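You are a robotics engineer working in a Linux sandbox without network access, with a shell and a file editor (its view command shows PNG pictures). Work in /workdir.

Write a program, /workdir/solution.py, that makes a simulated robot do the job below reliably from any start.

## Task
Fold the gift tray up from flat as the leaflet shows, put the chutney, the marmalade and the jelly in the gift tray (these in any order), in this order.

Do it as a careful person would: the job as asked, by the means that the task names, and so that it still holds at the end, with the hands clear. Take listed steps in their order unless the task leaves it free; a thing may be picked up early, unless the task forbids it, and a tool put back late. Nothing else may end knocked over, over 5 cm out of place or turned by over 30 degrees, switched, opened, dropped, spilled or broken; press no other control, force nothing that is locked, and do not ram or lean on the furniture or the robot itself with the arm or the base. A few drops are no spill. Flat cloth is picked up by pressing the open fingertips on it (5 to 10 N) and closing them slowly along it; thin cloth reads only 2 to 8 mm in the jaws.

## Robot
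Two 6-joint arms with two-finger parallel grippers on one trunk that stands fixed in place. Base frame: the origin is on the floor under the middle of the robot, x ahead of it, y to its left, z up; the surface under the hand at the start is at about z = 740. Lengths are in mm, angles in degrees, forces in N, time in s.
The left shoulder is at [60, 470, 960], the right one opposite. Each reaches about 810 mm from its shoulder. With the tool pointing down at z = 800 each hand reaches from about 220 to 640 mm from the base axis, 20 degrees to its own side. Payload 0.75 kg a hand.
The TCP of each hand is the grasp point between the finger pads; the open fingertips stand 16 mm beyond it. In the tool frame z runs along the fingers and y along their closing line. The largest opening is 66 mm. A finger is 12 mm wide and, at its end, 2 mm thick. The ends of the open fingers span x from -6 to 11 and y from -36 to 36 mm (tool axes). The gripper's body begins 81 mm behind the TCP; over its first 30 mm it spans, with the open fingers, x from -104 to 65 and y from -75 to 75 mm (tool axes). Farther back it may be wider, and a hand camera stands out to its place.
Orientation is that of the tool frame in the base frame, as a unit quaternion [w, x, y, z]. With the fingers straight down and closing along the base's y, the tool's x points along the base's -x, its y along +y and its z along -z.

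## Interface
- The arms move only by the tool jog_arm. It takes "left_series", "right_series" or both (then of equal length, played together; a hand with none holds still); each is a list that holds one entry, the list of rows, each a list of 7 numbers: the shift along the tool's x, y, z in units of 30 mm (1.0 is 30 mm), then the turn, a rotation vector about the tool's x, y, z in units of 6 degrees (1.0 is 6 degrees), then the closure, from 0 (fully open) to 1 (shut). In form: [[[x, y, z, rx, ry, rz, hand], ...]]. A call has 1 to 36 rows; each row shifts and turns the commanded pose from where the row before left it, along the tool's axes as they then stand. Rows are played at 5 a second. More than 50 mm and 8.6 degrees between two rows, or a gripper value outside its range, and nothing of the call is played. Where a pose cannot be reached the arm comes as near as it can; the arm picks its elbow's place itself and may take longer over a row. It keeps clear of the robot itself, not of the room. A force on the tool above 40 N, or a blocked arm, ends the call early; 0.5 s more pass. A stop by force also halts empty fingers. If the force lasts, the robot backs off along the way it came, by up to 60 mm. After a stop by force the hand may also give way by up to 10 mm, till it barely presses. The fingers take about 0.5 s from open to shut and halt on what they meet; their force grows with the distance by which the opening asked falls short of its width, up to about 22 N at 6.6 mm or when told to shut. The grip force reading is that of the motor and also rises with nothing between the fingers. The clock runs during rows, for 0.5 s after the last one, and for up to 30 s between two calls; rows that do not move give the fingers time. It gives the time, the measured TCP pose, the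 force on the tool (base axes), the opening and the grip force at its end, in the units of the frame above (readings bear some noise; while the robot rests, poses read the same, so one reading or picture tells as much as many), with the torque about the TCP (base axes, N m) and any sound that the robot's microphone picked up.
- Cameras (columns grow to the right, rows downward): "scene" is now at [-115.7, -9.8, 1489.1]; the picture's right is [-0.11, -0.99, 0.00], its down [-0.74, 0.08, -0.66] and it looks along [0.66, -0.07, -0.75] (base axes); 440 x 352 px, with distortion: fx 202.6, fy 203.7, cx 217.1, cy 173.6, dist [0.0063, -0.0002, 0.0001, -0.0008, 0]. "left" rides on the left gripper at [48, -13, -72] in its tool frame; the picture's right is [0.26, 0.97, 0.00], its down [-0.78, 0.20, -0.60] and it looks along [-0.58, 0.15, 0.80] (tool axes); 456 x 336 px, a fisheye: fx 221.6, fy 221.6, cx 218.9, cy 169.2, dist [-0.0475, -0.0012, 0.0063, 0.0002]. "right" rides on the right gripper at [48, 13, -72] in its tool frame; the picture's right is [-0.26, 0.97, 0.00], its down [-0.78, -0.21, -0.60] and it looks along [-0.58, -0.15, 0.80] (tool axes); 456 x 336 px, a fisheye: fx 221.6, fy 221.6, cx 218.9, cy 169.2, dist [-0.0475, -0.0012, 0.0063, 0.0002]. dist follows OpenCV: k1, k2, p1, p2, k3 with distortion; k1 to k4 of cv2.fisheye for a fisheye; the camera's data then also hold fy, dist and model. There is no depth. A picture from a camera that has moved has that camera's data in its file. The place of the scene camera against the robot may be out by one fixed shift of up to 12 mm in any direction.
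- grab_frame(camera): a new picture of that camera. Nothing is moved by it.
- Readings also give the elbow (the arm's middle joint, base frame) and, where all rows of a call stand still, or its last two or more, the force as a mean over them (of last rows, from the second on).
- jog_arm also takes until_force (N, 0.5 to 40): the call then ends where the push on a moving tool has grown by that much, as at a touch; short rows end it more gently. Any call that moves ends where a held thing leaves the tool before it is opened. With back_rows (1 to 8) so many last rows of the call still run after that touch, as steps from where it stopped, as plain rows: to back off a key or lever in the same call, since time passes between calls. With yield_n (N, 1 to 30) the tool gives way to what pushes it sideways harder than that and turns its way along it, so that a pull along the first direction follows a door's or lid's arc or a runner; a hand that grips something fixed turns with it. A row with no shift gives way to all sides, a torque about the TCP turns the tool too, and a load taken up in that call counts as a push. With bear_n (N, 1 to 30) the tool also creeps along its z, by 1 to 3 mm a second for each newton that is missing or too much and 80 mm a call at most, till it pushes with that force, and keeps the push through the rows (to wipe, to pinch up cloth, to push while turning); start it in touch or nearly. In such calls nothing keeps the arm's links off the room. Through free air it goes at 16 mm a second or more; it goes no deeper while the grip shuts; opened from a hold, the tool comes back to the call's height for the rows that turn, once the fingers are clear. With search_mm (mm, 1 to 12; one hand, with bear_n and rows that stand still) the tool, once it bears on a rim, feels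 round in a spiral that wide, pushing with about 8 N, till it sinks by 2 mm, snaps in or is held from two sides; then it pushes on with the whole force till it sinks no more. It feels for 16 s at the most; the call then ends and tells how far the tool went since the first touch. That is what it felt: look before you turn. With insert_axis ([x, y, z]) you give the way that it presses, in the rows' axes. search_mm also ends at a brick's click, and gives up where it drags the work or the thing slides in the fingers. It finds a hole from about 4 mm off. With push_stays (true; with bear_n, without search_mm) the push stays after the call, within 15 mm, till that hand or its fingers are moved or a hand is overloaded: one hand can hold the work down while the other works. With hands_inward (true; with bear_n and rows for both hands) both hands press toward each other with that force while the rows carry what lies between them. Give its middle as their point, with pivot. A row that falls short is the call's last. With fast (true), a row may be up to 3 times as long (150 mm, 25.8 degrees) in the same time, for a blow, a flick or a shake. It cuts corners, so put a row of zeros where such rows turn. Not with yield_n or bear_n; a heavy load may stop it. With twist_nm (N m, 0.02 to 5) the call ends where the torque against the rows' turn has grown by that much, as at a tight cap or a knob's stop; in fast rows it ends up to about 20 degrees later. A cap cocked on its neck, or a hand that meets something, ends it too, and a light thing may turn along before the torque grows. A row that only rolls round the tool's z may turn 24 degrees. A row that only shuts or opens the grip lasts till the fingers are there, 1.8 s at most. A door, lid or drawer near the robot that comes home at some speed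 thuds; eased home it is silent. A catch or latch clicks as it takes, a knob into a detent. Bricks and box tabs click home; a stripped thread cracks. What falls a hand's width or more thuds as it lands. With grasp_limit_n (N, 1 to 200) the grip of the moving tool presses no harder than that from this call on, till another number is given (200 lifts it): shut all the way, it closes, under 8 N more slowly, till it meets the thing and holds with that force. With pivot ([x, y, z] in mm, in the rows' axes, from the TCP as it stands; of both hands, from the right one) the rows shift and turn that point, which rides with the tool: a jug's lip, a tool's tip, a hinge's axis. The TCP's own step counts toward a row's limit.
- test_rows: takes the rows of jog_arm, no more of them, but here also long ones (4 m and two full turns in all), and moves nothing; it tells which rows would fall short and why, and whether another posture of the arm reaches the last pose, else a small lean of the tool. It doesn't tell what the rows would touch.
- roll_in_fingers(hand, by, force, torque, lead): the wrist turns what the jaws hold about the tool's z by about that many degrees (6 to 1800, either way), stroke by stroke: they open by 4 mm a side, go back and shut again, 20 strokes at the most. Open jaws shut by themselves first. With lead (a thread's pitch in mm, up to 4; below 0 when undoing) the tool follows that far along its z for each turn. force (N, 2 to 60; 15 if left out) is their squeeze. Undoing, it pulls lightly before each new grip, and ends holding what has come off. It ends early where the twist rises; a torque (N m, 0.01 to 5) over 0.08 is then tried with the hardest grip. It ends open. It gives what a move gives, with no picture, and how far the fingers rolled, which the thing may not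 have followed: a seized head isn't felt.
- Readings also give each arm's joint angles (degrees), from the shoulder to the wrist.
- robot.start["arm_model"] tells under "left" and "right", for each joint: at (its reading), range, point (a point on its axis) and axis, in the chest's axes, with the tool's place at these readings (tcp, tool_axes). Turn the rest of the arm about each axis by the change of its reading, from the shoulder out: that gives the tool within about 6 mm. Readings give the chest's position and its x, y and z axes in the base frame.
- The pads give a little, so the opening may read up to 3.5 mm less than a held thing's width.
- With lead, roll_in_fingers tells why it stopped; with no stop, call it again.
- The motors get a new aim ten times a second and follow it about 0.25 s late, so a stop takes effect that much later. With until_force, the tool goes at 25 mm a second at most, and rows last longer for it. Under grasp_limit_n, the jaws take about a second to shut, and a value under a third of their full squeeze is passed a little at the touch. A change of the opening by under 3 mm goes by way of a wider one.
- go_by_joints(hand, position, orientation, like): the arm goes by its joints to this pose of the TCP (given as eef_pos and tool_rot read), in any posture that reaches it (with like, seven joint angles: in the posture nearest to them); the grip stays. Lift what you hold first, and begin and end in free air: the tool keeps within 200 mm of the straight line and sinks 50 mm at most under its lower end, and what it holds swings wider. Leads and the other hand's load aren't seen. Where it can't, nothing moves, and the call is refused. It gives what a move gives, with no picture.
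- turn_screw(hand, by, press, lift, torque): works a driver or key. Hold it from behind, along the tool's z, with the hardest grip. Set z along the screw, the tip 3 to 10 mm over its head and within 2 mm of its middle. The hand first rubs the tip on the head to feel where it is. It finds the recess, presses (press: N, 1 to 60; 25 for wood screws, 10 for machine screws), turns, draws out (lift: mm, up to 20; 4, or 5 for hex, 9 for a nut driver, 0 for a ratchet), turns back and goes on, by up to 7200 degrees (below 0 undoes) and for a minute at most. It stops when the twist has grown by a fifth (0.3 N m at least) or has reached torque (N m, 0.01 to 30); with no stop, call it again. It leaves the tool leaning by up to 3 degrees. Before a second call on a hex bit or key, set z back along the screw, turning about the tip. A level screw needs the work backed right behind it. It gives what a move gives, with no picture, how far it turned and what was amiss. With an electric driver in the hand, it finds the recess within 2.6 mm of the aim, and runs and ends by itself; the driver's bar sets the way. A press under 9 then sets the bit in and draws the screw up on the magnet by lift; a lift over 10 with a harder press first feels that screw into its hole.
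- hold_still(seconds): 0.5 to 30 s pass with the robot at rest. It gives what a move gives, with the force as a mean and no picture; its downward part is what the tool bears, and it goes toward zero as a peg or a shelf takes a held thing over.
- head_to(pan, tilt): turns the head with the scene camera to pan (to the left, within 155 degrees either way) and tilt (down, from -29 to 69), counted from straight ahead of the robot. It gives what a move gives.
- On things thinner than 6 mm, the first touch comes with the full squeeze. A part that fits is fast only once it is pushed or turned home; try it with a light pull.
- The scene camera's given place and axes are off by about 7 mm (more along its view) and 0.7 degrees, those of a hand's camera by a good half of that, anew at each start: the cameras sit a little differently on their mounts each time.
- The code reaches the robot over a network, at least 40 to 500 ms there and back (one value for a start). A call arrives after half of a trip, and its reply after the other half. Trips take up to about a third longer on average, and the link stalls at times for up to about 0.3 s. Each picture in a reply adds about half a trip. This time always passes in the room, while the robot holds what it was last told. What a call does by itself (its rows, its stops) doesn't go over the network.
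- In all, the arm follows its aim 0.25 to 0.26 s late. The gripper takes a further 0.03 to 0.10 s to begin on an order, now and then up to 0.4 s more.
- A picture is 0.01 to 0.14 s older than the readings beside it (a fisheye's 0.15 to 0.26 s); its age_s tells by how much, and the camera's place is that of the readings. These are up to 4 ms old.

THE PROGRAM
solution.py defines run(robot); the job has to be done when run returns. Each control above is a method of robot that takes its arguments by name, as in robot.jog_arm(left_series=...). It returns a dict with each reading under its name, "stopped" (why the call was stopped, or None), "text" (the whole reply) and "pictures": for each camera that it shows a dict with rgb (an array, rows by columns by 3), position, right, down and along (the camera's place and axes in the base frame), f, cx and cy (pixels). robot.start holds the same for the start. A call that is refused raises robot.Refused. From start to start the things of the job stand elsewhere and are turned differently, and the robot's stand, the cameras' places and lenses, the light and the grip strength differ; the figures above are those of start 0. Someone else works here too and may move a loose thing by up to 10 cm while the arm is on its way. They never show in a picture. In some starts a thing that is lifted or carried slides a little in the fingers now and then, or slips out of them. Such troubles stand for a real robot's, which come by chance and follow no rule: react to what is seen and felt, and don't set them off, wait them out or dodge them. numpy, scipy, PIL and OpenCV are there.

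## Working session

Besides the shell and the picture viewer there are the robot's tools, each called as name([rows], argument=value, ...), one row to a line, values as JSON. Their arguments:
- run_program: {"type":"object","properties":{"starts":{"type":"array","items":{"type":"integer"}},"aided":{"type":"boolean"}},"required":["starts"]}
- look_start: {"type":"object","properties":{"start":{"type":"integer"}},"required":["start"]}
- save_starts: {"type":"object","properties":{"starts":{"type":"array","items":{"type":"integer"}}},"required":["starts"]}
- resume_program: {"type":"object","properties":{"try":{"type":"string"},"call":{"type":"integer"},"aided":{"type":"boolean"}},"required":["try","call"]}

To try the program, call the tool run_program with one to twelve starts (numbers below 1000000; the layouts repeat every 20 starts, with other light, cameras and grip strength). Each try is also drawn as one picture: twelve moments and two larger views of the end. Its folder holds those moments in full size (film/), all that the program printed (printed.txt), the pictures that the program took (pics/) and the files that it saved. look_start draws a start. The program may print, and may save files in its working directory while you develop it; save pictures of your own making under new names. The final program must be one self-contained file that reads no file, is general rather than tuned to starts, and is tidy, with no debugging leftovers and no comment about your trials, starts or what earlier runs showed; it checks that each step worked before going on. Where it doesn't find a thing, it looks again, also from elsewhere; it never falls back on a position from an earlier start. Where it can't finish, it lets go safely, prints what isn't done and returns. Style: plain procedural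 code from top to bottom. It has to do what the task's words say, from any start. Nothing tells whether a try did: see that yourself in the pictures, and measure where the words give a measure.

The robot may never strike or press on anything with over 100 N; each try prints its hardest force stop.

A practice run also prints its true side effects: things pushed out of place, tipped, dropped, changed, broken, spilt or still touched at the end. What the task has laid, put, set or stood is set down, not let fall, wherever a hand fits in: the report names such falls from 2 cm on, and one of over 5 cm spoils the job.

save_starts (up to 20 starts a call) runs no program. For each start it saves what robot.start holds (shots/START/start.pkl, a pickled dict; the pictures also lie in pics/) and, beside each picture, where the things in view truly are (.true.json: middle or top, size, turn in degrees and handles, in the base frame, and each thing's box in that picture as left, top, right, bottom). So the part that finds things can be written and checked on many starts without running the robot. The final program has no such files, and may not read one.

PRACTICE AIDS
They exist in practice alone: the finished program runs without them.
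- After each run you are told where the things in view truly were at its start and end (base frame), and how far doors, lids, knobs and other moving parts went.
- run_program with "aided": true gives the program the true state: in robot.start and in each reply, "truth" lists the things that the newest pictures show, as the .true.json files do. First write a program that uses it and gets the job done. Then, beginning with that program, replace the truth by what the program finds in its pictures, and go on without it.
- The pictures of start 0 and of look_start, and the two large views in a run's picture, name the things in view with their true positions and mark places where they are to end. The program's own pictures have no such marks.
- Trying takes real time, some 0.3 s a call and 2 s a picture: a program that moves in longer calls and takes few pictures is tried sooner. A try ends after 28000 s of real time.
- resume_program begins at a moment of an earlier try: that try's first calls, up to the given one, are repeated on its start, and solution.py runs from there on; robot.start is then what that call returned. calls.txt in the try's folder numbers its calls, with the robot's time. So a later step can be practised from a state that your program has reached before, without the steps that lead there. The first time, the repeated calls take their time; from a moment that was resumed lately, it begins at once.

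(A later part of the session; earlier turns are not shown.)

```bash
cd /workdir; cat src/c_cam.py src/d_model.py src/e_look.py
```

```text
def camera_of(picture):
    axes = np.array([picture["right"], picture["down"], picture["along"]], float).T
    return np.array(picture["position"], float), Rotation.from_matrix(axes).as_matrix()


def to_pixels(picture, points):
    """Pixels of points given in the camera's axes."""
    k = picture["dist"]
    x, y, z = np.moveaxis(points, -1, 0)
    if picture["model"] == "fisheye":
        r = np.maximum(np.hypot(x, y), 1e-9)
        t = np.minimum(np.arctan2(r, z), 1.9)
        scale = t * (1 + k[0] * t ** 2 + k[1] * t ** 4 + k[2] * t ** 6 + k[3] * t ** 8) / r
        u, v = x * scale, y * scale
    else:
        x, y = x / np.maximum(z, 1), y / np.maximum(z, 1)
        r2 = np.minimum(x * x + y * y, 6)
        scale = 1 + k[0] * r2 + k[1] * r2 ** 2 + k[4] * r2 ** 3
        u = x * scale + 2 * k[2] * x * y + k[3] * (r2 + 2 * x * x)
        v = y * scale + 2 * k[3] * x * y + k[2] * (r2 + 2 * y * y)
    return np.stack([picture["f"] * u + picture["cx"], picture["fy"] * v + picture["cy"]], -1)


def project(picture, camera, points):
    return to_pixels(picture, (np.asarray(points, float) - camera[0]) @ camera[1])


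def rays(picture, pixels):
    """Unit rays of pixels, in the camera's axes."""
    K = np.array([[picture["f"], 0, picture["cx"]], [0, picture["fy"], picture["cy"]], [0, 0, 1]], float)
    undistort = cv2.fisheye.undistortPoints if picture["model"] == "fisheye" else cv2.undistortPoints
    flat = undistort(np.array(pixels, float).reshape(-1, 1, 2), K, np.array(picture["dist"], float)).reshape(-1, 2)
    d = np.c_[flat, np.ones(len(flat))]
    return d / np.linalg.norm(d, axis=1, keepdims=True)


def sample(image, pixels):
    pixels = np.asarray(pixels, np.float32)
    flat = pixels if pixels.ndim == 3 else pixels[None]
    values = cv2.remap(image, flat[..., 0], flat[..., 1], cv2.INTER_LINEAR)
    return values if pixels.ndim == 3 else values[0]


# The tray's axes: x across it, away from the robot; y along it, to the left; z up from the table.
HALF_WIDTH, HALF_LENGTH, EAR_CREASE = 59.0, 120.8, 117.3
WALL, RIM, INNER, CARD = 45.0, 6.8, 43.0, 3.0
CREASES = ([("wall", sx) for sx in SIGNS] + [("ear", sx, sy) for sx in SIGNS for sy in SIGNS]
           + [(name, sy) for sy in SIGNS for name in ("outer", "rim", "inner")])
SHAPES = {"floor": [(-59, -120.8), (59, -120.8), (59, 120.8), (-59, 120.8)],
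          "wall": [(0, -117.3), (45, -117.3), (45, 117.3), (0, 117.3)],
          "ear": [(0, 3), (48, 3), (51.5, 6.5), (51.5, 26), (29, 41.5), (0, 43.5)],
          "outer": [(0, -60.5), (45, -60.5), (45, 60.5), (0, 60.5)],
          "rim": [(0, -56.7), (6.8, -56.7), (6.8, 56.7), (0, 56.7)],
          "inner": [(0, -56.7), (43, -53.5), (43, -42.5), (45.7, -40.5), (45.7, -21.5), (43, -19.5),
                    (43, 19.5), (45.7, 21.5), (45.7, 40.5), (43, 42.5), (43, 53.5), (0, 56.7)]}
# The angles that a crease is looked for at; an end's three creases go together.
STATES = {"wall": [[a] for a in (0, 8, 16, 26, 38, 50, 62, 72, 81)],
          "ear": [[a] for a in (-35, -22, -10, 0, 20, 45, 88)],
          "outer": [[0, 0, 0], [10, 0, 0], [20, 0, 0], [35, 0, 0], [50, 0, 0], [50, 35, 0], [50, 45, 25], [50, 48, 60], [90, 90, 90]]}


def panels(angles):
    """Origin, outward axis and axis along the crease of the floor and of each crease's panel."""
    found = {("floor",): (vec(0, 0, CARD / 2), vec(1, 0, 0), vec(0, 1, 0))}
    a = dict(zip(CREASES, np.radians(angles)))
    for sx in SIGNS:
        c, s = np.cos(a["wall", sx]), np.sin(a["wall", sx])
        origin, rise, inward = vec(sx * HALF_WIDTH, 0, CARD / 2), vec(sx * c, 0, s), vec(-sx * s, 0, c)
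        found["wall", sx] = origin, rise, vec(0, 1, 0)
        for sy in SIGNS:
            out = vec(0, sy, 0) * np.cos(a["ear", sx, sy]) + inward * np.sin(a["ear", sx, sy])
            found["ear", sx, sy] = origin + vec(0, sy * EAR_CREASE, 0), out, rise
    for sy in SIGNS:
        origin, turned = vec(0, sy * HALF_LENGTH, CARD / 2), 0.0
        for name, length in (("outer", WALL), ("rim", RIM), ("inner", INNER)):
            turned += a[name, sy]
            out = vec(0, sy * np.cos(turned), np.sin(turned))
            found[name, sy] = origin, out, vec(1, 0, 0)
            origin = origin + length * out
    return np.array([found[key] for key in [("floor",)] + CREASES])


def edge_marks(spacing, start):
    """Points along the panels' edges: panel number, place on the panel, outward normal, whether the edge is a crease."""
    marks = []
    for number, key in enumerate([("floor",)] + CREASES):
        shape = np.array(SHAPES[key[0]], float)
        for a, b in zip(shape, np.roll(shape, -1, 0)):
            n, d = max(1, int(np.linalg.norm(b - a) / spacing)), unit(b - a)
            crease = {"floor": True, "wall": d[1] < 0.5, "ear": d[1] < -0.99, "inner": d[1] < -0.99}.get(key[0], d[0] == 0)
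            marks += [(number, *(a + (b - a) * (i + start) / n), d[1], -d[0], crease) for i in range(n)]
    return np.array(marks)


MARKS, RINGS = edge_marks(4.5, 0.5), edge_marks(16, 0)


def mark_points(marks, angles):
    frames = panels(angles)[marks[:, 0].astype(int)]
    return frames[:, 0] + marks[:, 1:2] * frames[:, 1] + marks[:, 2:3] * frames[:, 2], frames


def silhouette(picture, camera, angles):
    mask = np.zeros(picture["rgb"].shape[:2], np.uint8)
    pixels = np.round(project(picture, camera, mark_points(RINGS, angles)[0]) * 8).astype(np.int32)
    for number in range(len(CREASES) + 1):
        cv2.fillPoly(mask, [pixels[RINGS[:, 0] == number]], 1, shift=3)
    return mask


def ramp(values, low, high):
    return np.clip((values - low) / (high - low), 0, 1)


def add_colours(picture):
    """Per pixel: brightness, redness and blueness against the wood, and how much it looks like card."""
    r, g, b = cv2.split(cv2.GaussianBlur(picture["rgb"].astype(np.float32), (0, 0), 0.8) + 3)
    light, red, blue = r / np.percentile(r, 88), np.log(r / g), np.log(b / g)
    wood = (light > 0.6) & (blue < -0.17) & (g < 250)
    wood_red, wood_blue = (np.median(red[wood]), np.median(blue[wood])) if wood.sum() > 2000 else (0.2, -0.27)
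    bluer = blue[(light > 0.6) & (blue > wood_blue + 0.1) & (g < 250)] - wood_blue
    full = np.clip(np.median(np.r_[bluer, 0.25]), 0.15, 0.25)
    pink = np.minimum(ramp(blue - wood_blue, 0, full), np.maximum(ramp(b, 222, 250), ramp(g, 256, 250)))
    pink *= 0.5 + 0.5 * np.maximum(ramp(red, 0.1, 0.15), ramp(r, 240, 252))
    picture.update(light=light, red=(red - wood_red) / (4 * full), blue=(blue - wood_blue) / (4 * full), pink=pink.astype(np.float32),
                   card=(2 * ramp(pink, 0.35, 0.75) - 1) * (cv2.erode(light, np.ones((3, 3))) > 0.4))
    return picture


def agreement(picture, camera, angles):
    """Pixels of card that the model covers, less the other pixels that it covers."""
    return float(picture["card"][silhouette(picture, camera, angles) > 0].sum())


def search_place(picture, camera, angles, steps):
    """Slide and spin the camera over the model till they agree best."""
    best = agreement(picture, camera, angles)
    for step in steps:
        for _ in range(6):
            pivot = vec(*np.clip(camera[0][:2], -60, 60), 0)
            tries = [(camera[0] + step * vec(x, y, 0), camera[1]) for x in (-1, 0, 1) for y in (-1, 0, 1) if x or y]
            tries += [(pivot + R @ (camera[0] - pivot), R @ camera[1]) for R in (rot("z", s * step / 2.5) for s in SIGNS)]
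            scores = [agreement(picture, other, angles) for other in tries]
            if max(scores) <= best:
                break
            best, camera = max(scores), tries[np.argmax(scores)]
    return camera


def search_creases(picture, camera, angles, creases):
    """Change a crease's state where another one agrees clearly better."""
    margin = 0.002 * abs(agreement(picture, camera, angles))
    for key in creases:
        first = CREASES.index(key)
        tries = [np.r_[angles[:first], state, angles[first + len(state):]] for state in STATES[key[0]]]
        scores = [agreement(picture, camera, other) for other in tries]
        if max(scores) > agreement(picture, camera, angles) + margin:
            angles = tries[np.argmax(scores)]
    return angles


def outline_matches(picture, camera, angles, reach):
    """Where the card's outline is seen near where the model puts it."""
    points, frames = mark_points(MARKS, angles)
    pixels = project(picture, camera, points)
    along = project(picture, camera, points + 0.5 * (MARKS[:, 3:4] * frames[:, 2] - MARKS[:, 4:5] * frames[:, 1])) - pixels
    normals = along[:, ::-1] * [1, -1] / np.maximum(np.linalg.norm(along, axis=1, keepdims=True), 1e-6)
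    outward = project(picture, camera, points + 0.5 * (MARKS[:, 3:4] * frames[:, 1] + MARKS[:, 4:5] * frames[:, 2])) - pixels
    normals *= np.where(np.sum(normals * outward, 1) < 0, -1, 1)[:, None]
    across = np.cross(frames[:, 1], frames[:, 2])
    lifted = project(picture, camera, points + CARD / 2 * across) - pixels
    # A cut edge isn't pink, so there the outline is that of the face turned to the camera.
    face = np.sign(np.where(MARKS[:, 5], np.sum(lifted * normals, 1), np.sum(across * (camera[0] - points), 1)))
    pixels = pixels + face[:, None] * lifted
    mask = silhouette(picture, camera, angles).astype(np.float32)
    free = np.all([sample(mask, pixels + beyond) < 0.2 for beyond in (2.5 * normals, 5 * normals, 2.5 * normals + 8 * outward)], 0)
    steps = np.arange(-reach - 4, reach + 5)
    lines = pixels[:, None] + steps[None, :, None] * normals[:, None]
    lit = cv2.erode(sample(picture["light"], lines), np.ones((1, 9), np.uint8)) > 0.4
    drop = cv2.filter2D(sample(picture["pink"], lines), -1, vec(0.2, 0.4, 0.4, 0, -0.4, -0.4, -0.2)[None])
    score = np.where(lit & (np.abs(steps) <= reach), drop * (1 - 0.3 * np.abs(steps) / reach), 0)
    best = np.clip(np.argmax(score, 1), 1, len(steps) - 2)
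    before, peak, after = [drop[np.arange(len(best)), best + i] for i in (-1, 0, 1)]
    offset = steps[best] + np.clip(0.5 * (after - before) / np.maximum(2 * peak - before - after, 1e-3), -1, 1)
    seen = free & (score.max(1) > 0.25)
    return {"marks": MARKS[seen], "face": face[seen], "normals": normals[seen], "visible": np.sum(seen | free & lit[:, reach + 4]),
            "pixels": (pixels + offset[:, None] * normals)[seen]}


def outline_errors(picture, camera, angles, found):
    points, frames = mark_points(found["marks"], angles)
    points = points + CARD / 2 * found["face"][:, None] * np.cross(frames[:, 1], frames[:, 2])
    return np.sum((project(picture, camera, points) - found["pixels"]) * found["normals"], 1)


def fit_outline(picture, camera, angles, doubt, reaches):
    """Camera pose (tray axes) and crease angles that lay the model on the picture; doubt: how far each may be off."""
    def unpack(x):
        x = x * doubt
        return (camera[0] + x[:3], from_rotvec(np.radians(x[3:6])) @ camera[1]), angles + x[6:]

    x = np.zeros(len(doubt))
    for reach in reaches:
        found = outline_matches(picture, *unpack(x), reach)
        for _ in range(3):
            error = outline_errors(picture, *unpack(x), found)
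            J = np.array([(outline_errors(picture, *unpack(x + 0.01 * e), found) - error) / 0.01 if d else 0 * error
                          for e, d in zip(np.eye(len(x)), doubt)]).T
            weight = 1 / (1 + (error / (0.3 * reach)) ** 2) / (0.3 * reach) ** 2
            x = x - np.linalg.solve(J.T @ (J * weight[:, None]) + np.eye(len(x)), J.T @ (weight * error) + x)
    good = np.sum(np.abs(outline_errors(picture, *unpack(x), found)) < 1.5)
    return {"camera": unpack(x)[0], "angles": unpack(x)[1], "good": good, "share": good / max(found["visible"], 1)}


TABLE = 740.0
JAR_RADIUS, LID_RADIUS, JAR_HEIGHT = 23.5, 22.3, 62.0
JARS = ("chutney", "marmalade", "jelly")
FINGER_EDGE = np.array([[-16.7, 33, -60.2], [-5, 33, 0], [4.9, 32.7, 0], [13.7, 52, -43.2]])


def at(x, y, z):
    """A point given in the tray's axes."""
    return world["origin"] + world["axes"] @ vec(x, y, z)


def facing(spin, lean_x=0.0, lean_y=0.0):
    """Tool axes: spun about the vertical, the body leaning toward the tray's x and y."""
    return world["axes"] @ rot("y", lean_x) @ rot("x", -lean_y) @ rot("z", spin) @ DOWN


def in_tray(point):
    return (point - world["origin"]) @ world["axes"]


def angle(*key):
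    return world["angles"][CREASES.index(key)]


def expect(key, *angles):
    first = CREASES.index(key)
    world["angles"][first:first + len(angles)] = angles


def yaw_of(R):
    return np.degrees(np.arctan2(R[1, 0] - R[0, 1], R[0, 0] + R[1, 1]))


def grab(camera):
    return add_colours(world["robot"].grab_frame(camera=camera)["pictures"][camera])


def calibrate_camera(hand, picture):
    """The camera's pose on the gripper, from where the open fingers show in its picture."""
    tip, R = reading(hand)
    place, axes = camera_of(picture)
    camera = (R.T @ (place - tip), R.T @ axes)
    points, ways = [], []
    for sy in SIGNS:
        edge = FINGER_EDGE * [1, sy, 1]
        for a, b, n in zip(edge, edge[1:], (20, 8, 20)):
            points += [a + (b - a) * (i + 1) / (n + 1) for i in range(n)]
            ways += [sy * unit(b - a)] * n
    points = np.array(points)
    along = project(picture, camera, points + ways) - project(picture, camera, points)
    normals = along[:, ::-1] * [1, -1] / np.linalg.norm(along, axis=1, keepdims=True)
    best = np.zeros(3)
    for step, blur in ((2, 3), (0.6, 1.5), (0.15, 0.8)):
        light = cv2.GaussianBlur(np.clip(picture["light"], 0.25, 0.7), (0, 0), blur)
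        shifts = best + step * np.mgrid[-6:7, -6:7, -6:7].reshape(3, -1).T
        pixels = project(picture, camera, points - shifts[:, None])
        contrast = sample(light, pixels + (blur + 0.7) * normals) - sample(light, pixels - (blur + 0.7) * normals)
        best = shifts[np.argmax(contrast.mean(1))]
    arms[hand]["camera"] = (camera[0] + best, camera[1])


def hand_camera(hand):
    tip, R = true_pose(hand)
    return tip + R @ arms[hand]["camera"][0], R @ arms[hand]["camera"][1]


def hide_jars(picture, camera, feet):
    """Leave the jars out of what the picture tells about the card."""
    ring = [(JAR_RADIUS + 6) * rot("z", a)[0] + z * UP for a in range(0, 360, 20) for z in (0, JAR_HEIGHT + 4)]
    for foot in feet:
        seen = (foot + ring - camera[0]) @ camera[1]
        if seen[:, 2].min() > 0:
            hull = cv2.convexHull(to_pixels(picture, seen).astype(np.int32))
            for layer in ("light", "card"):
                cv2.fillConvexPoly(picture[layer], hull, 0)


def look(hand, creases=(), close=False):
    """Find the tray with a hand's camera: its place, its creases' angles, and the hand's true height and lean."""
    arm, picture = arms[hand], grab(hand)
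    place, axes = hand_camera(hand)
    hide_jars(picture, (place, axes), world["jars"].values())
    camera, angles = (in_tray(place), world["axes"].T @ axes), world["angles"]
    loose = np.array([12 if key in creases else 0 if abs(a) < 3 else 1.5 if key[0] == "wall" else 5 for key, a in zip(CREASES, angles)])
    if close:
        fit = fit_outline(picture, camera, angles, np.r_[4, 4, 2, 0.5, 0.5, 0.5, 0.3 * loose], (12, 8, 5, 3, 3))
    else:
        for _ in range(3):
            fit = max((fit_outline(picture, guess, angles, np.r_[10, 10, 6, 3, 3, 3, loose], (20, 12, 8, 5, 3, 3))
                       for guess in (camera, search_place(picture, camera, angles, (16, 8, 4)))), key=lambda fit: fit["good"] * fit["share"])
            angles = search_creases(picture, fit["camera"], fit["angles"], creases)
            if angles is fit["angles"]:
                break
    if fit["good"] < 30 or fit["share"] < 0.6:
        raise Trouble(f"the {hand} camera doesn't make out the tray")
    R = fit["camera"][1] @ arm["camera"][1].T
    tip = fit["camera"][0] - R @ arm["camera"][0]
    read_tip, read_R = reading(hand)
    axes = rot("z", yaw_of(read_R @ R.T))
    shift, twist = (TABLE + tip[2] - read_tip[2]) * UP, axes @ R @ read_R.T
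    world.update(origin=read_tip + shift - axes @ tip, axes=axes, angles=fit["angles"])
    correct(hand, shift, twist)
    return fit


def from_above(picture, camera, image, xs, ys, z):
    """A layer of the picture, laid on a level plane: rows by x, columns by y."""
    grid = np.stack(np.meshgrid(xs, ys, [z], indexing="ij"), -1)[:, :, 0]
    return sample(image, project(picture, camera, grid))


def find_tray(picture):
    """The tray's origin and axes in a picture of the scene camera, or None."""
    place, axes = camera_of(picture)
    xs, ys = np.arange(200, 760, 4.0), np.arange(-560, 560, 4.0)
    card = cv2.morphologyEx((from_above(picture, (place, axes), picture["card"], xs, ys, TABLE) > 0).astype(np.uint8), cv2.MORPH_OPEN, np.ones((5, 5)))
    _, labels, stats, _ = cv2.connectedComponentsWithStats(card)
    guesses = [(world["origin"], world["axes"])] if "origin" in world else []
    for label in 1 + np.argsort(-stats[1:, cv2.CC_STAT_AREA])[:3]:
        i, j = np.nonzero(labels == label)
        along = np.linalg.eigh(np.cov(i, j))[1][:, 1]
        guesses.append((vec(xs[i].mean(), ys[j].mean(), TABLE), rot("z", np.degrees(np.arctan2(along[1], along[0])) % 180 - 90)))
    if not guesses:
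        return None
    camera = max((search_place(picture, ((place - origin) @ R, R.T @ axes), world["angles"], (16, 8, 4)) for origin, R in guesses),
                 key=lambda camera: agreement(picture, camera, world["angles"]))
    camera = fit_outline(picture, camera, world["angles"], np.r_[40, 40, 6, 0.5, 0.5, 4, np.zeros(len(CREASES))], (5, 3, 3))["camera"]
    if agreement(picture, camera, world["angles"]) < 0.4 * max(silhouette(picture, camera, world["angles"]).sum(), 1000):
        return None
    sights = (vec([0, 100, 0], [0, -100, 0]) - camera[0]) @ camera[1] @ axes.T
    left, right = place + sights * (TABLE - place[2]) / sights[:, 2:]
    return (left + right) / 2, rot("z", np.degrees(np.arctan2(right[0] - left[0], left[1] - right[1])))


def find_table_edge(picture):
    """How far ahead the table begins: the first dark line on the way from the tray to the robot."""
    xs = np.arange(world["origin"][0], 190, -2.0)
    light = from_above(picture, camera_of(picture), picture["light"], xs, np.arange(-280, 280, 8.0), TABLE) + 0.02
    fall = np.median(light[6:] / light[:-6], axis=1)
    first = np.argmax(np.r_[fall[:-1] < 0.85, True])
    return xs[first + np.argmin(fall[first:first + 6]) + 3]


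def lid_colour(picture, name):
    red, blue = picture["red"], picture["blue"]
    likeness = {"chutney": ramp(red, 0.3, 0.55) * ramp(blue, 0.0, 0.15) * ramp(blue - 0.4 * red, 0.45, 0.3),
                "marmalade": ramp(red, 0.08, 0.3) * ramp(blue, 0.2, 0.1) * ramp(red + 0.6 * blue, 0.62, 0.47),
                "jelly": ramp(blue - 0.25 * picture["light"], 0.16, 0.3) * ramp(blue - red, 0.03, 0.15) * ramp(red, -0.1, 0.0)}[name]
    return (likeness * ramp(picture["light"], 0.2, 0.3)).astype(np.float32)


def find_lid(picture, camera, name, xs, ys):
    """Where on a grid a disc of the lid's colour stands out most, and how well."""
    colour = from_above(picture, camera, lid_colour(picture, name), xs, ys, TABLE + JAR_HEIGHT)
    n = int(45 / (xs[1] - xs[0]))
    x, y = np.mgrid[-n:n + 1, -n:n + 1] * (xs[1] - xs[0])
    spots = [np.hypot(x, y) < LID_RADIUS] + [np.hypot(x - 37 * np.cos(a), y - 37 * np.sin(a)) < 8 for a in np.arange(12) * np.pi / 6]
    disc, *ring = [cv2.filter2D(colour, -1, spot / spot.sum()) for spot in spots]
    score = disc - np.maximum(np.mean(ring, 0), np.minimum(ring[:6], ring[6:]).max(0))
    i, j = np.unravel_index(np.argmax(score), score.shape)
    return vec(xs[i], ys[j], TABLE), score[i, j]


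def fit_lid(picture, camera, foot):
    """Lay the lid's rim on the picture's colour edges; gives the jar's foot and the share of the rim that is seen."""
    image = np.log(cv2.GaussianBlur(picture["rgb"].astype(np.float32), (0, 0), 0.9) + 20)
    ways = np.array([rot("z", a)[0] for a in range(0, 360, 8)])
    weight = np.where(ways @ (camera[0] - foot) < JAR_RADIUS, 1, 0.3)
    for step, blur in ((2.0, 2.0), (0.6, 1.2)):
        feet = foot + step * np.mgrid[-6:7, -6:7, -3:4].reshape(3, -1).T
        inside, outside = [sample(image, project(picture, camera, feet[:, None] + JAR_HEIGHT * UP + (LID_RADIUS + s * blur) * ways)) for s in SIGNS]
        contrast = np.linalg.norm(inside - outside, axis=2)
        best = np.argmax(np.sqrt(np.minimum(contrast, 0.8)) @ weight)
        foot = feet[best]
    return foot, (contrast[best] > 0.1) @ weight / weight.sum()


def look_at_jar(hand, name):
    """Find a jar with a hand's camera; gives how far it is from where it was thought to be."""
    picture, camera, near = grab(hand), hand_camera(hand), world["jars"][name]
    foot, score = find_lid(picture, camera, name, near[0] + np.arange(-120, 121, 2.0), near[1] + np.arange(-120, 121, 2.0))
    foot, share = fit_lid(picture, camera, foot)
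    if score < 0.15 or share < 0.5:
        raise Trouble(f"the {hand} camera doesn't see the {name}")
    world["jars"][name] = vec(foot[0], foot[1], TABLE)
    correct(hand, arms[hand]["shift"] + (TABLE - foot[2]) * UP, arms[hand]["twist"])
    return np.linalg.norm(world["jars"][name] - near)


def find_jars(picture):
    feet, camera = {}, camera_of(picture)
    for name in ("jelly", "chutney", "marmalade"):
        foot, score = find_lid(picture, camera, name, np.arange(world["edge"] - 15, 760, 3.0), np.arange(-620, 620, 3.0))
        if score > 0.4:
            feet[name] = foot + 7 * unit((foot - camera[0]) * [1, 1, 0])
            hide_jars(picture, camera, [feet[name]])
    return feet


def survey():
    """Find the tray and the jars with the scene camera, turning the head if one is missing."""
    for head in (None, (0, 52), (25, 48), (-25, 48)):
        if head:
            note(world["robot"].head_to(pan=head[0], tilt=head[1]))
        picture = grab("scene")
        origin, axes = find_tray(picture) or (None, None)
        if origin is None:
            continue
        if "origin" not in world or np.linalg.norm(origin - world["origin"]) > 35 or abs(yaw_of(axes.T @ world["axes"])) > 8:
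            world.update(origin=origin, axes=axes)
        world.setdefault("edge", find_table_edge(picture))
        feet = find_jars(picture)
        if len(feet) == len(JARS):
            world["jars"] = {name: foot + world["origin"] - origin for name, foot in feet.items()}
            return
    raise Trouble("the tray or a jar is not to be seen")
```

```bash
cd /workdir; cat src/g_jars.py src/h_room.py src/x_dev.py src/y1.py; cat sv.py ed.py
```

```text
def grip_point(foot, R):
    return foot + 46 * UP + 12 * R[:, 2]


def others(name):
    return [foot for other, foot in world["jars"].items() if other != name]


def apart(a, b):
    return np.linalg.norm((a - b)[:2])


def wall_distance(point):
    """How far a point is from the line of the tray's walls, seen from above; below zero inside."""
    beyond = np.abs(in_tray(point)[:2]) - [61, 116]
    return np.linalg.norm(np.maximum(beyond, 0)) + min(beyond.max(), 0)


def walls_up():
    return max(angle("wall", sx) for sx in SIGNS) > 30


def best_grip(hand, name, foot, lean):
    """Cost and tool axes of the best spin for holding a jar here: in reach, the fingers and the camera clear."""
    x, y, _ = foot - shoulder(hand)
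    grips = []
    for spin in range(-75, 76, 15):
        R = rot("z", np.degrees(np.arctan2(y, x)) + spin) @ rot("y", -lean) @ DOWN
        fingers = [foot + 38 * s * R[:, 1] for s in SIGNS]
        low_parts = fingers + [grip_point(foot, R) + R @ vec(55, 0, -90)] * (lean > 25)
        gaps = [apart(part, other) - JAR_RADIUS - 12 for part in low_parts for other in others(name)]
        gaps += [abs(wall_distance(finger)) - 8 for finger in fingers if walls_up()]
        spare = spare_reach(hand, grip_point(foot, R), R)
        grips.append((abs(spin) / 10 + 2 * max(0, 15 - min(gaps)) + max(0, 35 - spare) / 5 + 1000 * (spare < 10), R))
    return min(grips, key=lambda grip: grip[0])


def plan_carry(name, spot):
    """The hand, and its axes at the jar and at the spot, for moving a jar upright; None if out of reach."""
    plans = []
    for hand in HANDS:
        for lean in range(15, 50, 5):
            (cost, R), (spot_cost, spot_R) = [best_grip(hand, name, foot, lean) for foot in (world["jars"][name], spot)]
            plans.append((cost + spot_cost + lean / 5, hand, R, spot_R))
    cost, *plan = min(plans, key=lambda plan: plan[0])
    return plan if cost < 1000 else None


def check_grip(hand, name):
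    if not 38 < width(hand) < 53:
        raise Trouble(f"the {name} is not in the {hand} hand")


def pick_up(hand, name, R):
    move(hand, *route(hand, grip_point(world["jars"][name], R) + 55 * UP, R))
    look_at_jar(hand, name)
    for _ in range(4):
        tip = grip_point(world["jars"][name], R)
        if spare_reach(hand, tip, R) < 3:
            raise Trouble(f"the {name} has been moved")
        move(hand, to(tip + 42 * UP, step=15), to(rows=2))
        settle(hand, within=2)
        if look_at_jar(hand, name) < 6:
            break
    tip = grip_point(world["jars"][name], R)
    move(hand, to(tip + 36 * UP, rows=2), to(tip, step=8), to())
    jaws(hand, 0)
    check_grip(hand, name)


def carry(hand, name, spot, R):
    """Carry the held jar to over a spot, no higher than what is in its way calls for."""
    tip, start_R = arms[hand]["goal"]
    start = tip - grip_point(0, start_R)
    parts = np.linspace(0, 1, 2 + int(apart(start, spot) / 18))
    feet = [(start + t * (spot - start)) * [1, 1, 0] + TABLE * UP for t in parts]
    turns = [start_R @ from_rotvec(t * to_rotvec(start_R.T @ R)) for t in parts]
    heights = []
    for foot, turn in zip(feet, turns):
        near_jar = any(apart(foot + s * turn[:, 1], other) < 57 for s in (-24, 0, 24) for other in others(name))
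        near_wall = walls_up() and wall_distance(foot) < (50 if len(world["seated"]) == 2 else 150)
        heights.append(max(26, 68 * near_wall, 85 * near_jar))
    heights = [max(h - 1.2 * apart(foot, other) for h, other in zip(heights, feet)) for foot in feet]
    move(hand, *[to(grip_point(foot + h * UP, turn), turn, step=22) for foot, turn, h in zip(feet, turns, heights)], to(rows=2))
    check_grip(hand, name)
    world["jars"][name] = feet[-1] + heights[-1] * UP


def set_down(hand, name, spot):
    """Lower the held jar till it is felt to stand, and let it go; tells whether the spot was free."""
    tip, R = arms[hand]["goal"]
    down = grip_point(spot, R)
    move(hand, to(vec(down[0], down[1], tip[2]), step=12), to(down + 24 * UP, step=8))
    if true_pose(hand)[0][2] > down[2] + 36:
        move(hand, to(tip, step=12))
        return False
    for height in range(16, -17, -8):
        before = true_pose(hand)[0][2]
        move(hand, to(down + height * UP, step=4))
        check_grip(hand, name)
        if before - true_pose(hand)[0][2] < 4.5:
            break
    rest_at(hand, vec(down[0], down[1], true_pose(hand)[0][2]))
    move(hand, to(), to(gap=66, rows=3), to(rows=2), to(down + 48 * UP, step=12), to(rows=2))
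    world["jars"][name] = vec(spot[0], spot[1], TABLE)
    return True


def move_jar(name, spot, into_tray=False):
    """Stand a jar on a spot, or else back where it stood."""
    plan = plan_carry(name, spot)
    if not plan:
        raise Trouble(f"the {name} is out of reach")
    hand, R, spot_R = plan
    slot = in_tray(spot)
    pick_up(hand, name, R)
    home = world["jars"][name]
    carry(hand, name, spot, spot_R)
    try:
        for _ in range(3 * into_tray):
            look(hand)
            spot = at(*slot)
            if apart(spot, world["jars"][name]) < 20:
                break
            carry(hand, name, spot, spot_R)
        stands = set_down(hand, name, spot)
    except Trouble:
        check_grip(hand, name)
        take_stock(hand)
        stands = False
    if not stands:
        carry(hand, name, home, R)
        set_down(hand, name, home)
        raise Trouble(f"the {name} found no place to stand")
    look_at_jar(hand, name)


def is_packed(name):
    return wall_distance(world["jars"][name]) < -12


def pack(name, y):
    """Stand a jar in the tray, at this place along it or as near as the other jars allow."""
    def merit(spot):
        return 5 * min([56] + [apart(spot, other) for other in others(name)]) - apart(spot, at(0, y, 0))

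    if not is_packed(name):
        move_jar(name, max((at(across, along, CARD) for across in (0, -16, 16) for along in range(-72, 73, 6)), key=merit), into_tray=True)
    return is_packed(name)


def work_place():
    """Where both hands reach all of the card, and all of it lies on the table."""
    x = np.clip(world["edge"] + 122, 390, 430)
    return vec(x, 0.6 * (x - 390) + 5, TABLE)


def is_in_place():
    return apart(world["origin"], work_place()) < 25 and abs(yaw_of(world["axes"])) < 9


def slide_poses(origin, yaw):
    """The tray's poses on its way to the work place."""
    steps = 2 + int(max(apart(origin, work_place()) / 7, abs(yaw) / 2.5))
    return [(origin + t * (work_place() - origin), rot("z", (1 - t) * yaw)) for t in np.linspace(0, 1, steps)]


def is_in_the_way(foot, margin=0):
    """Whether the card or the hands would meet a jar here, in sliding the tray or in folding it."""
    poses = [(world["origin"], world["axes"])] if is_in_place() else slide_poses(world["origin"], yaw_of(world["axes"]))
    zones = [(poses[-1], (189, 252)), (poses[-1], (64, 304))] + [(pose, size) for pose in poses for size in ((150, 215), (106, 264))]
    return any(np.all(np.abs((foot - origin) @ axes)[:2] < vec(*size) + margin) for (origin, axes), size in zones)


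def park(name):
    """Stand a jar on the nearest free spot beside the work place."""
    feet = world["jars"]
    ys = [-345, 345] + [foot[1] for foot in feet.values()]
    spots = [vec(x, y, TABLE) for x in np.arange(max(world["edge"] + 50, 280), 570, 15) for y in np.arange(min(ys), max(ys) + 1, 15) if abs(y) > 240]
    for spot in sorted(spots, key=lambda spot: apart(spot, feet[name])):
        if all(apart(spot, other) > 90 for other in others(name)) and not is_in_the_way(spot, 25) and plan_carry(name, spot):
            return move_jar(name, spot)
    raise Trouble(f"there is no free place for the {name}")


def slide_tray():
    """Press on the card with both hands and slide it to the work place."""
    spots, views = {}, []
    for hand in HANDS:
        spots[hand] = vec(0, SIDE[hand] * (60 if walls_up() else np.clip(100 - SIDE[hand] * world["origin"][1], 90, 190)), 0)
        hold(hand, 0, spots[hand][1], 9, lean_y=17)
        views.append(np.r_[world["origin"], yaw_of(world["axes"])])
    *origin, yaw = np.mean(views, 0)
    poses, paths, ends = slide_poses(vec(*origin), yaw), {}, {}
    for hand in HANDS:
        tips = np.array([place + axes @ spots[hand] for place, axes in poses])
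        tips += arms[hand]["goal"][0] - tips[0]
        upright = rot("x", -17 * SIDE[hand]) @ DOWN
        paths[hand] = [to(tip, within_reach(hand, tip, upright), push=-9 * UP + 1.5 * unit(tip - last)) for last, tip in zip(tips, tips[1:])]
        ends[hand] = tips[-1]
    for _ in range(4):
        move_both({hand: paths[hand] + [to()] for hand in HANDS})
        short = {hand: (ends[hand] - true_pose(hand)[0]) * [1, 1, 0] for hand in HANDS}
        stretch = (short["left"] - short["right"]) * [0, 0.5, 0]
        short = {hand: short[hand] - SIDE[hand] * stretch for hand in HANDS}
        if max(np.linalg.norm(left) for left in short.values()) < 4:
            break
        paths = {hand: [to(arms[hand]["goal"][0] + short[hand], step=5)] for hand in HANDS}
    for hand in HANDS:
        rest_at(hand, vec(*true_pose(hand)[0][:2], ends[hand][2]))
    move_both({hand: [to(push=-9 * UP, rows=2)] for hand in HANDS})
    world.update(origin=work_place(), axes=np.eye(3))
    inspect("left")


def look_round():
    move_both({hand: route_aside(hand) for hand in HANDS})
    survey()


def make_room():
    """Clear the jars out of the way and bring the tray to the work place."""
    for _ in range(8):
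        blocking = [name for name in JARS if is_in_the_way(world["jars"][name])]
        if blocking:
            park(max(blocking, key=lambda name: abs(world["jars"][name][1])))
        elif is_in_place():
            return
        else:
            slide_tray()
            look_round()
    raise Trouble("there is no room to fold the tray")


# ---- dev helpers
import pickle, time, sys, copy, traceback
np.set_printoptions(precision=1, suppress=True, linewidth=200)
LOG = open("log.txt", "w")
DEV = {"n": 0, "snaps": 0, "A": np.zeros(12), "told": np.zeros(12), "T": {}, "flip": None}
NAMES = "N F nr nl fr fl Ro Rr Ri Lo Lr Li".split()
def log(*a): _print(*a, file=LOG, flush=True)
_print = print
def print(*a):
    _print(*[str(x)[:110] for x in a]); log("PRINT", *a)

def take_truth(r):
    T = {t["name"]: t for t in r.get("truth", []) or []}
    DEV["T"].update(T)
    if "gift tray" in T and DEV["flip"] is None: DEV["flip"] = np.sin(np.radians(T["gift tray"]["yaw"])) < 0
    N, F, L, R = ("front", "back", "left", "right") if DEV["flip"] else ("back", "front", "right", "left")
    for i, k in enumerate(CREASES):
        if k[0] == "wall": n = (N if k[1] < 0 else F) + " wall"
        elif k[0] == "ear": n = (R if k[2] < 0 else L) + " " + (N if k[1] < 0 else F) + " ear"
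        else: n = (R if k[1] < 0 else L) + {"outer": " outer wall", "rim": " wall top", "inner": " inner wall"}[k[0]]
        if "gift tray " + n in T: DEV["A"][i] = T["gift tray " + n]["now"]

def changed():
    A, told = DEV["A"], DEV["told"]
    s = " ".join("%s=%.0f" % (n, a) for n, a, b in zip(NAMES, A, told) if abs(a - b) > 1.4)
    DEV["told"] = np.where(abs(A - told) > 1.4, A, told)
    g = DEV["T"].get("gift tray")
    if g:
        p = np.r_[g["centre"][:2], g["yaw"] % 180 - 90]
        if np.abs(p - DEV.get("p", 0)).max() > 2: DEV["p"] = p; s += " @%s" % p.round().astype(int)
    for n in JARS:
        j = DEV["T"].get(n)
        if j:
            p = np.r_[j["centre"], j.get("tilt") or 0]
            if np.abs(p - DEV.get(n, 0)).max() > 2: DEV[n] = p; s += " %s%s" % (n[:3], p.round().astype(int))
    return s

def caller():
    f = sys._getframe(2)
    while f.f_code.co_name in ("move", "move_both", "command", "jaws", "grab", "call"): f = f.f_back
    return "%s:%d" % (f.f_code.co_name, f.f_lineno - f.f_code.co_firstlineno)

class Counter:
    def __init__(self, robot): self.r = robot; self.start = robot.start; self.Refused = robot.Refused
    def __getattr__(self, name):
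        def call(**k):
            DEV["n"] += 1
            r = getattr(self.r, name)(**k)
            take_truth(r)
            if name == "grab_frame":
                DEV["snaps"] += 1
                pickle.dump({"pic": r["pictures"][k["camera"]], "cam": k["camera"], "T": DEV["T"], "A": DEV["A"], "arms": arms, "by": caller(), "args": DEV.get("args"),
                             "world": {a: ({x: y for x, y in b.items() if x != "pictures"} if a == "reply" else b) for a, b in world.items() if a != "robot"}}, open("snap_%03d.pkl" % DEV["snaps"], "wb"))
                return r
            with open("data.pkl", "ab") as f: pickle.dump(({a: v for a, v in r.items() if a not in ("pictures",)}, arms), f)
            s = ""
            for h in HANDS:
                if (h + "_series" in k or k.get("hand") == h) and "origin" in world:
                    old, world["reply"] = world["reply"], r
                    s += " %s%s e%s w%.0f" % (h[0], in_tray(true_pose(h)[0]).round().astype(int), ((true_pose(h)[0] - arms[h]["goal"][0]) @ world["axes"]).round().astype(int), r[h + "_width"])
                    world["reply"] = old
            known = ("clock", "left_", "right_", "chest", "head pan", "stops so far", "left joints allow", "right joints allow")
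            extra = [l[:110] for l in r["text"].split("\n") if l and not l.startswith(known)]
            log(re.sub(r"\[ ", "[", re.sub(" +", " ", "#%d %s%s | %s %s" % (DEV["n"], caller(), s, changed(), "!! %s" % extra if extra else ""))))
            return r
        return call

_look, _look_at_jar, _survey, _attempt, _begin, _run, _touch = look, look_at_jar, survey, attempt, begin, run, touch
def tray_err():
    g = DEV["T"].get("gift tray")
    est = np.r_[world["origin"][:2], yaw_of(world["axes"])]
    return "err%s" % (est - np.r_[g["centre"][:2], g["yaw"] % 180 - 90]).round().astype(int) if g else "at%s" % est.round().astype(int)
def look(hand, creases=(), close=False):
    DEV["args"] = (creases, close)
    try: F = _look(hand, creases, close)
    except Trouble:
        log("  look", DEV["snaps"], hand, "FAILED"); raise
    log("  look", DEV["snaps"], hand[0], "%d %.2f" % (F["good"], F["share"]), tray_err(), "dz%.1f" % arms[hand]["shift"][2], "tw", np.degrees(to_rotvec(arms[hand]["twist"]))[:2],
        " ".join("%s=%.0f(%.0f)" % (n, a, b) for n, a, b, k in zip(NAMES, world["angles"], DEV["A"], CREASES) if k in creases or DEV["T"] and abs(a - b) > 12))
    return F
def look_at_jar(hand, name):
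    DEV["args"] = name
    try: d = _look_at_jar(hand, name)
    except Trouble:
        log("  jar", DEV["snaps"], hand, name, "FAILED"); raise
    j = DEV["T"].get(name)
    log("  jar", DEV["snaps"], hand[0], name, "moved %.1f" % d, "err", (world["jars"][name][:2] - (j["centre"][:2] if j else 0)).round(), "dz%.1f" % arms[hand]["shift"][2])
    return d
def survey():
    _survey()
    log("  survey", DEV["snaps"], tray_err(), "edge %d" % world["edge"], *[(world["jars"][n][:2] - (DEV["T"][n]["centre"][:2] if n in DEV["T"] else 0)).round().astype(int) for n in JARS], changed())
def touch(hand, tip, force):
    z = arms[hand]["shift"][2]; _touch(hand, tip, force); log("  touch", hand[0], "%.1f" % (z - arms[hand]["shift"][2]))
class Enough(Exception): pass
def attempt(what, step):
    if STOP and what.startswith(STOP): 
        pickle.dump(({k: v for k, v in world.items() if k != "robot"}, arms, DEV), open("stage%d.pkl" % DEV["n"], "wb")); log("== stop call", DEV["n"]); raise Enough()
    pickle.dump(({k: v for k, v in world.items() if k != "robot"}, arms, DEV), open("stage%d.pkl" % DEV["n"], "wb"))
    log("==", what, "call", DEV["n"], "t=%d" % world["reply"]["clock"])
    _attempt(what, step)
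def begin(robot):
    if not RESUME:
        take_truth(robot.start); return _begin(robot)
    w, a, d = pickle.load(open("/workdir/runs/%s/stage%d.pkl" % RESUME, "rb"))
    world.update(w); arms.update(a); DEV.update(d); world["robot"] = robot
def run(robot):
    try: _run(Counter(robot))
    except Enough: pass
    except Exception: log(traceback.format_exc()); raise
    log("END t=%d" % world["reply"]["clock"], " ".join("%s=%.0f" % x for x in zip(NAMES, DEV["A"])))
def raise_wall(sx):
    """Sweep a long wall up and far over the floor, so that it springs back to upright."""
    hold("right", -8 * sx, -20, 22)
    R = within_reach("left", at(80 * sx, 55, 0), facing(90, 13, 22) if sx > 0 else facing(65, -13, 10))
    first = max(10, angle("wall", sx) - 8)
    finger_beside_edge(sx, 55, R, 2)
    inward, overlap = -sx * world["axes"][:, 0], min(9, WALL * np.sin(np.radians(first)) - 1)

    def sweep(a, effort=1, rows=1):
        c, s = np.cos(np.radians(a)), np.sin(np.radians(a))
        out, z = (WALL * c + 1.5 * s - overlap / 3, WALL * s - overlap) if a < 72 else (37 * c + 1.5 * s, 1.5 + 37 * s - 1.5 * c)
        force = (4.5 + 0.35 * max(0, a - 127)) * (s * inward + c * UP)
        return to(pad_at(sx * (HALF_WIDTH + out), 55, z, sx, R), push=effort * force + 3 * max(0, 1 - a / 50) * inward, rows=rows)

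    angles = np.r_[np.arange(first, 100, 6), np.arange(100, 161, 3)]
    move("left", sweep(first, 0, rows=5))
    for part in np.array_split(angles, 9):
        move_both({"left": [sweep(a) for a in part],
               "right": [to(push=-22 * UP - 4 * np.sin(np.radians(max(a, 90))) * min(1, a / 50) * inward) for a in part]})
        log(part[-1], world["reply"]["right_force"], world["reply"]["left_force"], arms["right"]["way"])
        if 70 < part[-1] < 120: grab("scene"); grab("right")
    raise Enough()
from lib import *
import sys,os
def load(f):
    S=pickle.load(open(f,'rb')); world.clear(); world.update(S['world']); arms.clear(); arms.update(S['arms'])
    class R:
        def grab_frame(self,camera): return {'pictures':{camera:dict(S['pic'])}}
    world['robot']=R(); return S
def draw(f,scale=1):
    S=load(f); h=S['cam']; P=S['pic']; im=cv2.resize(P['rgb'][...,::-1],None,fx=scale,fy=scale,interpolation=cv2.INTER_CUBIC); txt=''
    def poly(px,c): cv2.polylines(im,[np.round(((px+.5)*scale-.5)*8).astype('i4')],True,c,1,cv2.LINE_AA,3)
    if not os.environ.get('RAW'):
      try:
        if h=='scene': cam=camera_of(P)
        elif isinstance(S['args'],str):
            look_at_jar(h,S['args']); cam=hand_camera(h)
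            for z in (0,62): poly(project(P,cam,[world['jars'][S['args']]+z*UP+JAR_RADIUS*rot('z',a)[0] for a in range(0,360,10)]),(0,255,0))
        else:
            F=look(h,*S['args']); txt='%d %.2f'%(F['good'],F['share'])
            px=project(P,F['camera'],mark_points(RINGS,F['angles'])[0])
            for n in range(13): poly(px[RINGS[:,0]==n],(0,160,0))
      except Trouble as t: txt='FAIL'
    if h!='scene': im=im[::-1,::-1].copy()
    cv2.putText(im,f.split('_')[1][5:-5]+' '+f[-7:-4]+h[0]+' '+txt,(4,14),0,0.5,(255,255,0),1)
    return im
if __name__=='__main__':
    # sv.py cols scale run:start:n,n,n ...
    cols,scale=int(sys.argv[1]),float(sys.argv[2]); ims=[]
    for a in sys.argv[3:]:
        r,s,ns=a.split(':')
        ims+=[cv2.resize(draw('runs/%03d_start%s/snap_%03d.pkl'%(int(r),s,int(n)),scale),(int(456*scale),int(336*scale))) for n in ns.split(',')]
    while len(ims)%cols: ims.append(ims[0]*0)
    cv2.imwrite('v/a.png',np.vstack([np.hstack(ims[i:i+cols]) for i in range(0,len(ims),cols)]))
def sub(f,old,new):
    p='/workdir/src/%s.py'%f; s=open(p).read(); assert s.count(old)>=1,(f,old); open(p,'w').write(s.replace(old,new))
def redef(f,name,new):
    import re
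    p='/workdir/src/%s.py'%f; s=open(p).read(); i=s.index('\ndef %s('%name)+1
    m=re.search(r'\n\n\n(?=\S)',s[i:]); j=i+m.start()+1 if m else len(s)
    s=s[:i]+new.strip('\n')+'\n'+s[j:] if new else s[:i-2]+s[j:]
    open(p,'w').write(s)
```

```bash
cd /workdir; head -50 runs/032_start7/log.txt | cut -c1-220; ls runs/032_start7 runs/032_start7/film; grep -n "raise_wall" -B3 -A3 runs/031_start7/log.txt | cut -c1-200 | head -50
```

```text
== raise the far wall call 111 t=248
#112 look_round:1 l[-79 440 224] e[-1 -1 4] w66 r[-105 -418 225] e[1 1 5] w66 | 
  survey 27 err[-2  0  0] edge 228 [-6 -4] [1 2] [-5  7] 
#114 hover:3 r[-12 -20 73] e[-4 0 -2] w66 | 
  look 28 r 128 0.92 err[-3 -1  1] dz3.8 tw [0.9 0.2] 
#116 hold:4 r[-11 -19 15] e[-3 1 0] w0 | 
#117 touch:2 r[-10 -19 4] e[-2 1 3] w0 | 
#118 touch:9 r[-10 -19 3] e[-2 1 0] w0 | 
  touch r 1.1
#119 hover:3 l[71 51 81] e[-1 -4 3] w66 | 
  look 29 l 120 1.00 err[3 4 0] dz-3.4 tw [ 3.4 -0.8] 
#121 finger_beside_edge:3 l[83 54 25] e[3 -1 2] w66 | 
  look 30 l 97 0.98 err[3 4 0] dz-3.9 tw [ 3.3 -0.5] 
#123 touch:2 l[79 54 13] e[2 -1 8] w65 | 
#124 touch:9 l[79 51 10] e[2 -4 3] w66 | 
  touch l 5.8
#125 raise_wall:15 l[66 50 8] e[-3 -5 0] w66 | 
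#126 raise_wall:17 l[59 51 21] e[-6 -4 -1] w66 r[-16 -24 3] e[-2 0 0] w0 | F=38 
28.74779175925347 [-0.9, 3.9, 22.8] [14.8, -7.4, -8.9] [-1.   0.5 -0.  -1.  -1.  -1. ]
#127 raise_wall:17 l[47 50 32] e[-6 -5 -4] w66 r[-16 -24 3] e[-2 0 0] w0 | F=60 
52.747791759253474 [-5.8, 1.0, 20.8] [16.6, -8.9, -8.6] [-1.   0.2 -0.8 -1.  -1.  -1. ]
#128 raise_wall:17 l[31 53 38] e[-6 -2 -7] w66 r[-17 -23 3] e[-3 2 0] w0 | F=81 Ro=0 @[393 -8 4] 
76.74779175925347 [-5.3, 3.3, 20.2] [17.8, -8.3, -10.5] [-1.   0.2 -0.8 -1.  -1.  -1. ]
#131 raise_wall:17 l[27 57 40] e[5 2 -5] w66 r[-19 -20 7] e[-5 5 4] w0 | F=54 @[379 -13 10] !! ['stopped in row 3 (right hand): the force on the tool passed its limit at 40 N (the readings are from after the']
PRINT raise the far wall: stopped in row 3 (right hand): the force on the tool passed its limit at 40 N (the readings are from after the stop); the commanded pose is now the measured one
#132 take_stock:6 l[28 57 40] e[0 0 0] w66 | 
#133 let_go:4 l[28 57 40] e[0 0 0] w66 | 
#134 let_go:6 l[28 58 106] e[1 1 1] w66 | F=41 
#135 take_stock:6 r[-20 -20 7] e[-1 0 0] w0 | 
#136 let_go:4 r[-20 -19 8] e[-1 1 1] w16 | 
#137 let_go:6 r[-19 -18 105] e[0 2 0] w16 | 
#138 look_round:1 l[-81 435 221] e[0 -3 1] w66 r[-118 -420 220] e[-3 1 0] w66 | 
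  survey 33 err[ -2 -17   1] edge 228 [ -5 -20] [  2 -14] [-4 -9] 
#140 hover:3 l[-2 129 76] e[-2 -1 1] w66 | 
  look 34 l 159 0.92 err[ 3 -3  1] dz-6.1 tw [ 1.4 -0.1] F=23(41)
#142 hold:4 l[-1 131 16] e[-1 1 1] w0 | 
#143 touch:2 l[-3 134 -1] e[-3 4 -2] w0 | Lo=0 
#144 touch:9 l[-2 134 3] e[-2 4 0] w0 | 
  touch l -3.7
#145 hover:3 r[-2 -89 72] e[-2 1 -3] w66 | 
  look 35 r 115 0.86 err[-7 -8  2] dz3.6 tw [-0.5  3.9] F=26(41)
#147 hold:4 r[-3 -90 12] e[-3 0 -3] w0 | 
#148 touch:2 r[-4 -90 5] e[-4 0 4] w0 | 
#149 touch:9 r[-4 -90 3] e[-4 0 0] w0 | 
  touch r 1.6
#150 slide_tray:16 l[55 146 3] e[-6 -3 0] w0 r[6 -75 3] e[5 -7 0] w0 | @[395 2 5] 
#151 slide_tray:16 l[64 150 3] e[-3 -3 0] w0 r[-1 -67 3] e[3 -6 0] w0 | @[394 7 1] 
#152 slide_tray:25 l[64 150 3] e[0 0 0] w0 r[-2 -67 3] e[-1 0 0] w0 | 
#153 inspect:3 l[0 190 85] e[0 0 0] w66 r[-91 -433 222] e[-1 2 2] w66 | 
  look 36 l 199 0.90 err[-4  0  0] dz1.7 tw [ 2.7 -0.8] F=27(41)
runs/032_start7:
calls.txt
data.pkl
film
film.png
log.txt
pics
printed.txt
snap_027.pkl
snap_028.pkl
snap_029.pkl
snap_030.pkl
snap_031.pkl
snap_032.pkl
snap_033.pkl
snap_034.pkl
snap_035.pkl
snap_036.pkl
snap_037.pkl
snap_038.pkl
snap_039.pkl
snap_040.pkl
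snap_041.pkl
snap_042.pkl
snap_043.pkl
snap_044.pkl
snap_045.pkl
snap_046.pkl
snap_047.pkl
solution.py
stage111.pkl

runs/032_start7/film:
00_0s.png
01_26s.png
02_48s.png
03_72s.png
04_95s.png
05_130s.png
06_162s.png
07_206s.png
08_253s.png
09_312s.png
10_356s.png
11_379s.png
136-#123 touch:2 l[79 54 14] e[2 -1 8] w65 | 
137-#124 touch:9 l[79 52 10] e[2 -3 2] w66 | 
138-  touch l 6.1
139:#125 raise_wall:15 l[66 50 9] e[-3 -5 0] w66 | 
140:#126 raise_wall:16 l[24 57 41] e[31 2 18] w66 r[-19 -19 7] e[-6 5 4] w0 | F=57 @[378 -13 11] !! ['stopped in row 17 (right hand): the force on the tool passed its limit at 40 N (the readings are f
141-PRINT raise the far wall: stopped in row 17 (right hand): the force on the tool passed its limit at 40 N (the readings are from after the stop); the commanded pose is now the measured one
142-#127 take_stock:6 l[24 57 41] e[0 0 0] w66 | 
143-#128 let_go:4 l[24 57 41] e[0 1 0] w66 | 
--
184-#166 touch:2 l[79 56 13] e[2 1 7] w65 | 
185-#167 touch:9 l[81 53 12] e[4 -2 4] w66 | 
186-  touch l 5.2
187:#168 raise_wall:15 l[58 50 21] e[-5 -4 -1] w66 | 
188:#169 raise_wall:16 l[27 54 41] e[35 -1 18] w66 r[-17 -19 7] e[-1 4 4] w0 | F=54 @[374 5 10] !! ['stopped in row 11 (right hand): the force on the tool passed its limit at 40 N (the readings are fr
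189-PRINT raise the far wall: stopped in row 11 (right hand): the force on the tool passed its limit at 40 N (the readings are from after the stop); the commanded pose is now the measured one
190-#170 take_stock:6 l[27 54 41] e[0 0 0] w66 | 
191-#171 let_go:4 l[28 54 41] e[0 0 0] w66 | 
--
211-#190 touch:2 l[79 55 15] e[2 0 9] w65 | 
212-#191 touch:9 l[76 54 8] e[-1 -1 1] w66 | 
213-  touch l 7.2
214:#192 raise_wall:15 l[56 53 22] e[-6 -2 -2] w66 | 
215:#193 raise_wall:16 l[-8 56 28] e[0 2 5] w66 r[-14 -21 3] e[-1 1 0] w0 | F=150 fr=-39 fl=-39 
216:#194 raise_wall:18 l[44 56 48] e[0 1 1] w66 | F=80 fr=-27 fl=-27 
217-#195 inspect:3 l[4 172 107] e[4 -18 22] w66 r[-157 -415 221] e[-2 1 1] w66 | 
218-#196 inspect:3 l[0 191 84] e[0 1 -1] w66 r[-157 -415 220] e[-2 1 0] w66 | 
219-  look 45 l 228 0.94 err[-2  0  0] dz0.8 tw [ 2.4 -1.2] N=12(10) F=78(80) nr=1(0) nl=-11(0) fr=-24(-27) fl=-29(-27)
--
254-#228 touch:2 l[-80 39 12] e[0 -2 5] w66 | 
255-#229 touch:9 l[-80 40 9] e[0 -2 0] w66 | 
256-  touch l 3.2
257:#230 raise_wall:15 l[-75 42 9] e[-2 0 -1] w66 | 
258:#231 raise_wall:16 l[1 41 29] e[-3 -1 4] w66 r[2 -24 3] e[-1 0 0] w0 | N=151 nr=-42 nl=-42 
259:#232 raise_wall:18 l[-49 41 49] e[-2 0 0] w66 | N=81 nr=-29 nl=-29 
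260-#233 inspect:3 l[-1 192 97] e[-1 2 12] w66 r[-145 -421 222] e[-1 2 2] w66 | 
261-#234 inspect:3 l[0 192 87] e[0 2 2] w66 r[-146 -421 222] e[-1 2 2] w66 | 
262-  look 54 l 232 0.91 err[-2  0  0] dz1.4 tw [ 2.6 -1.6] N=79(80) F=78(80) nr=-23(-29) nl=-32(-29) fr=-24(-27) fl=-28(-27)
```

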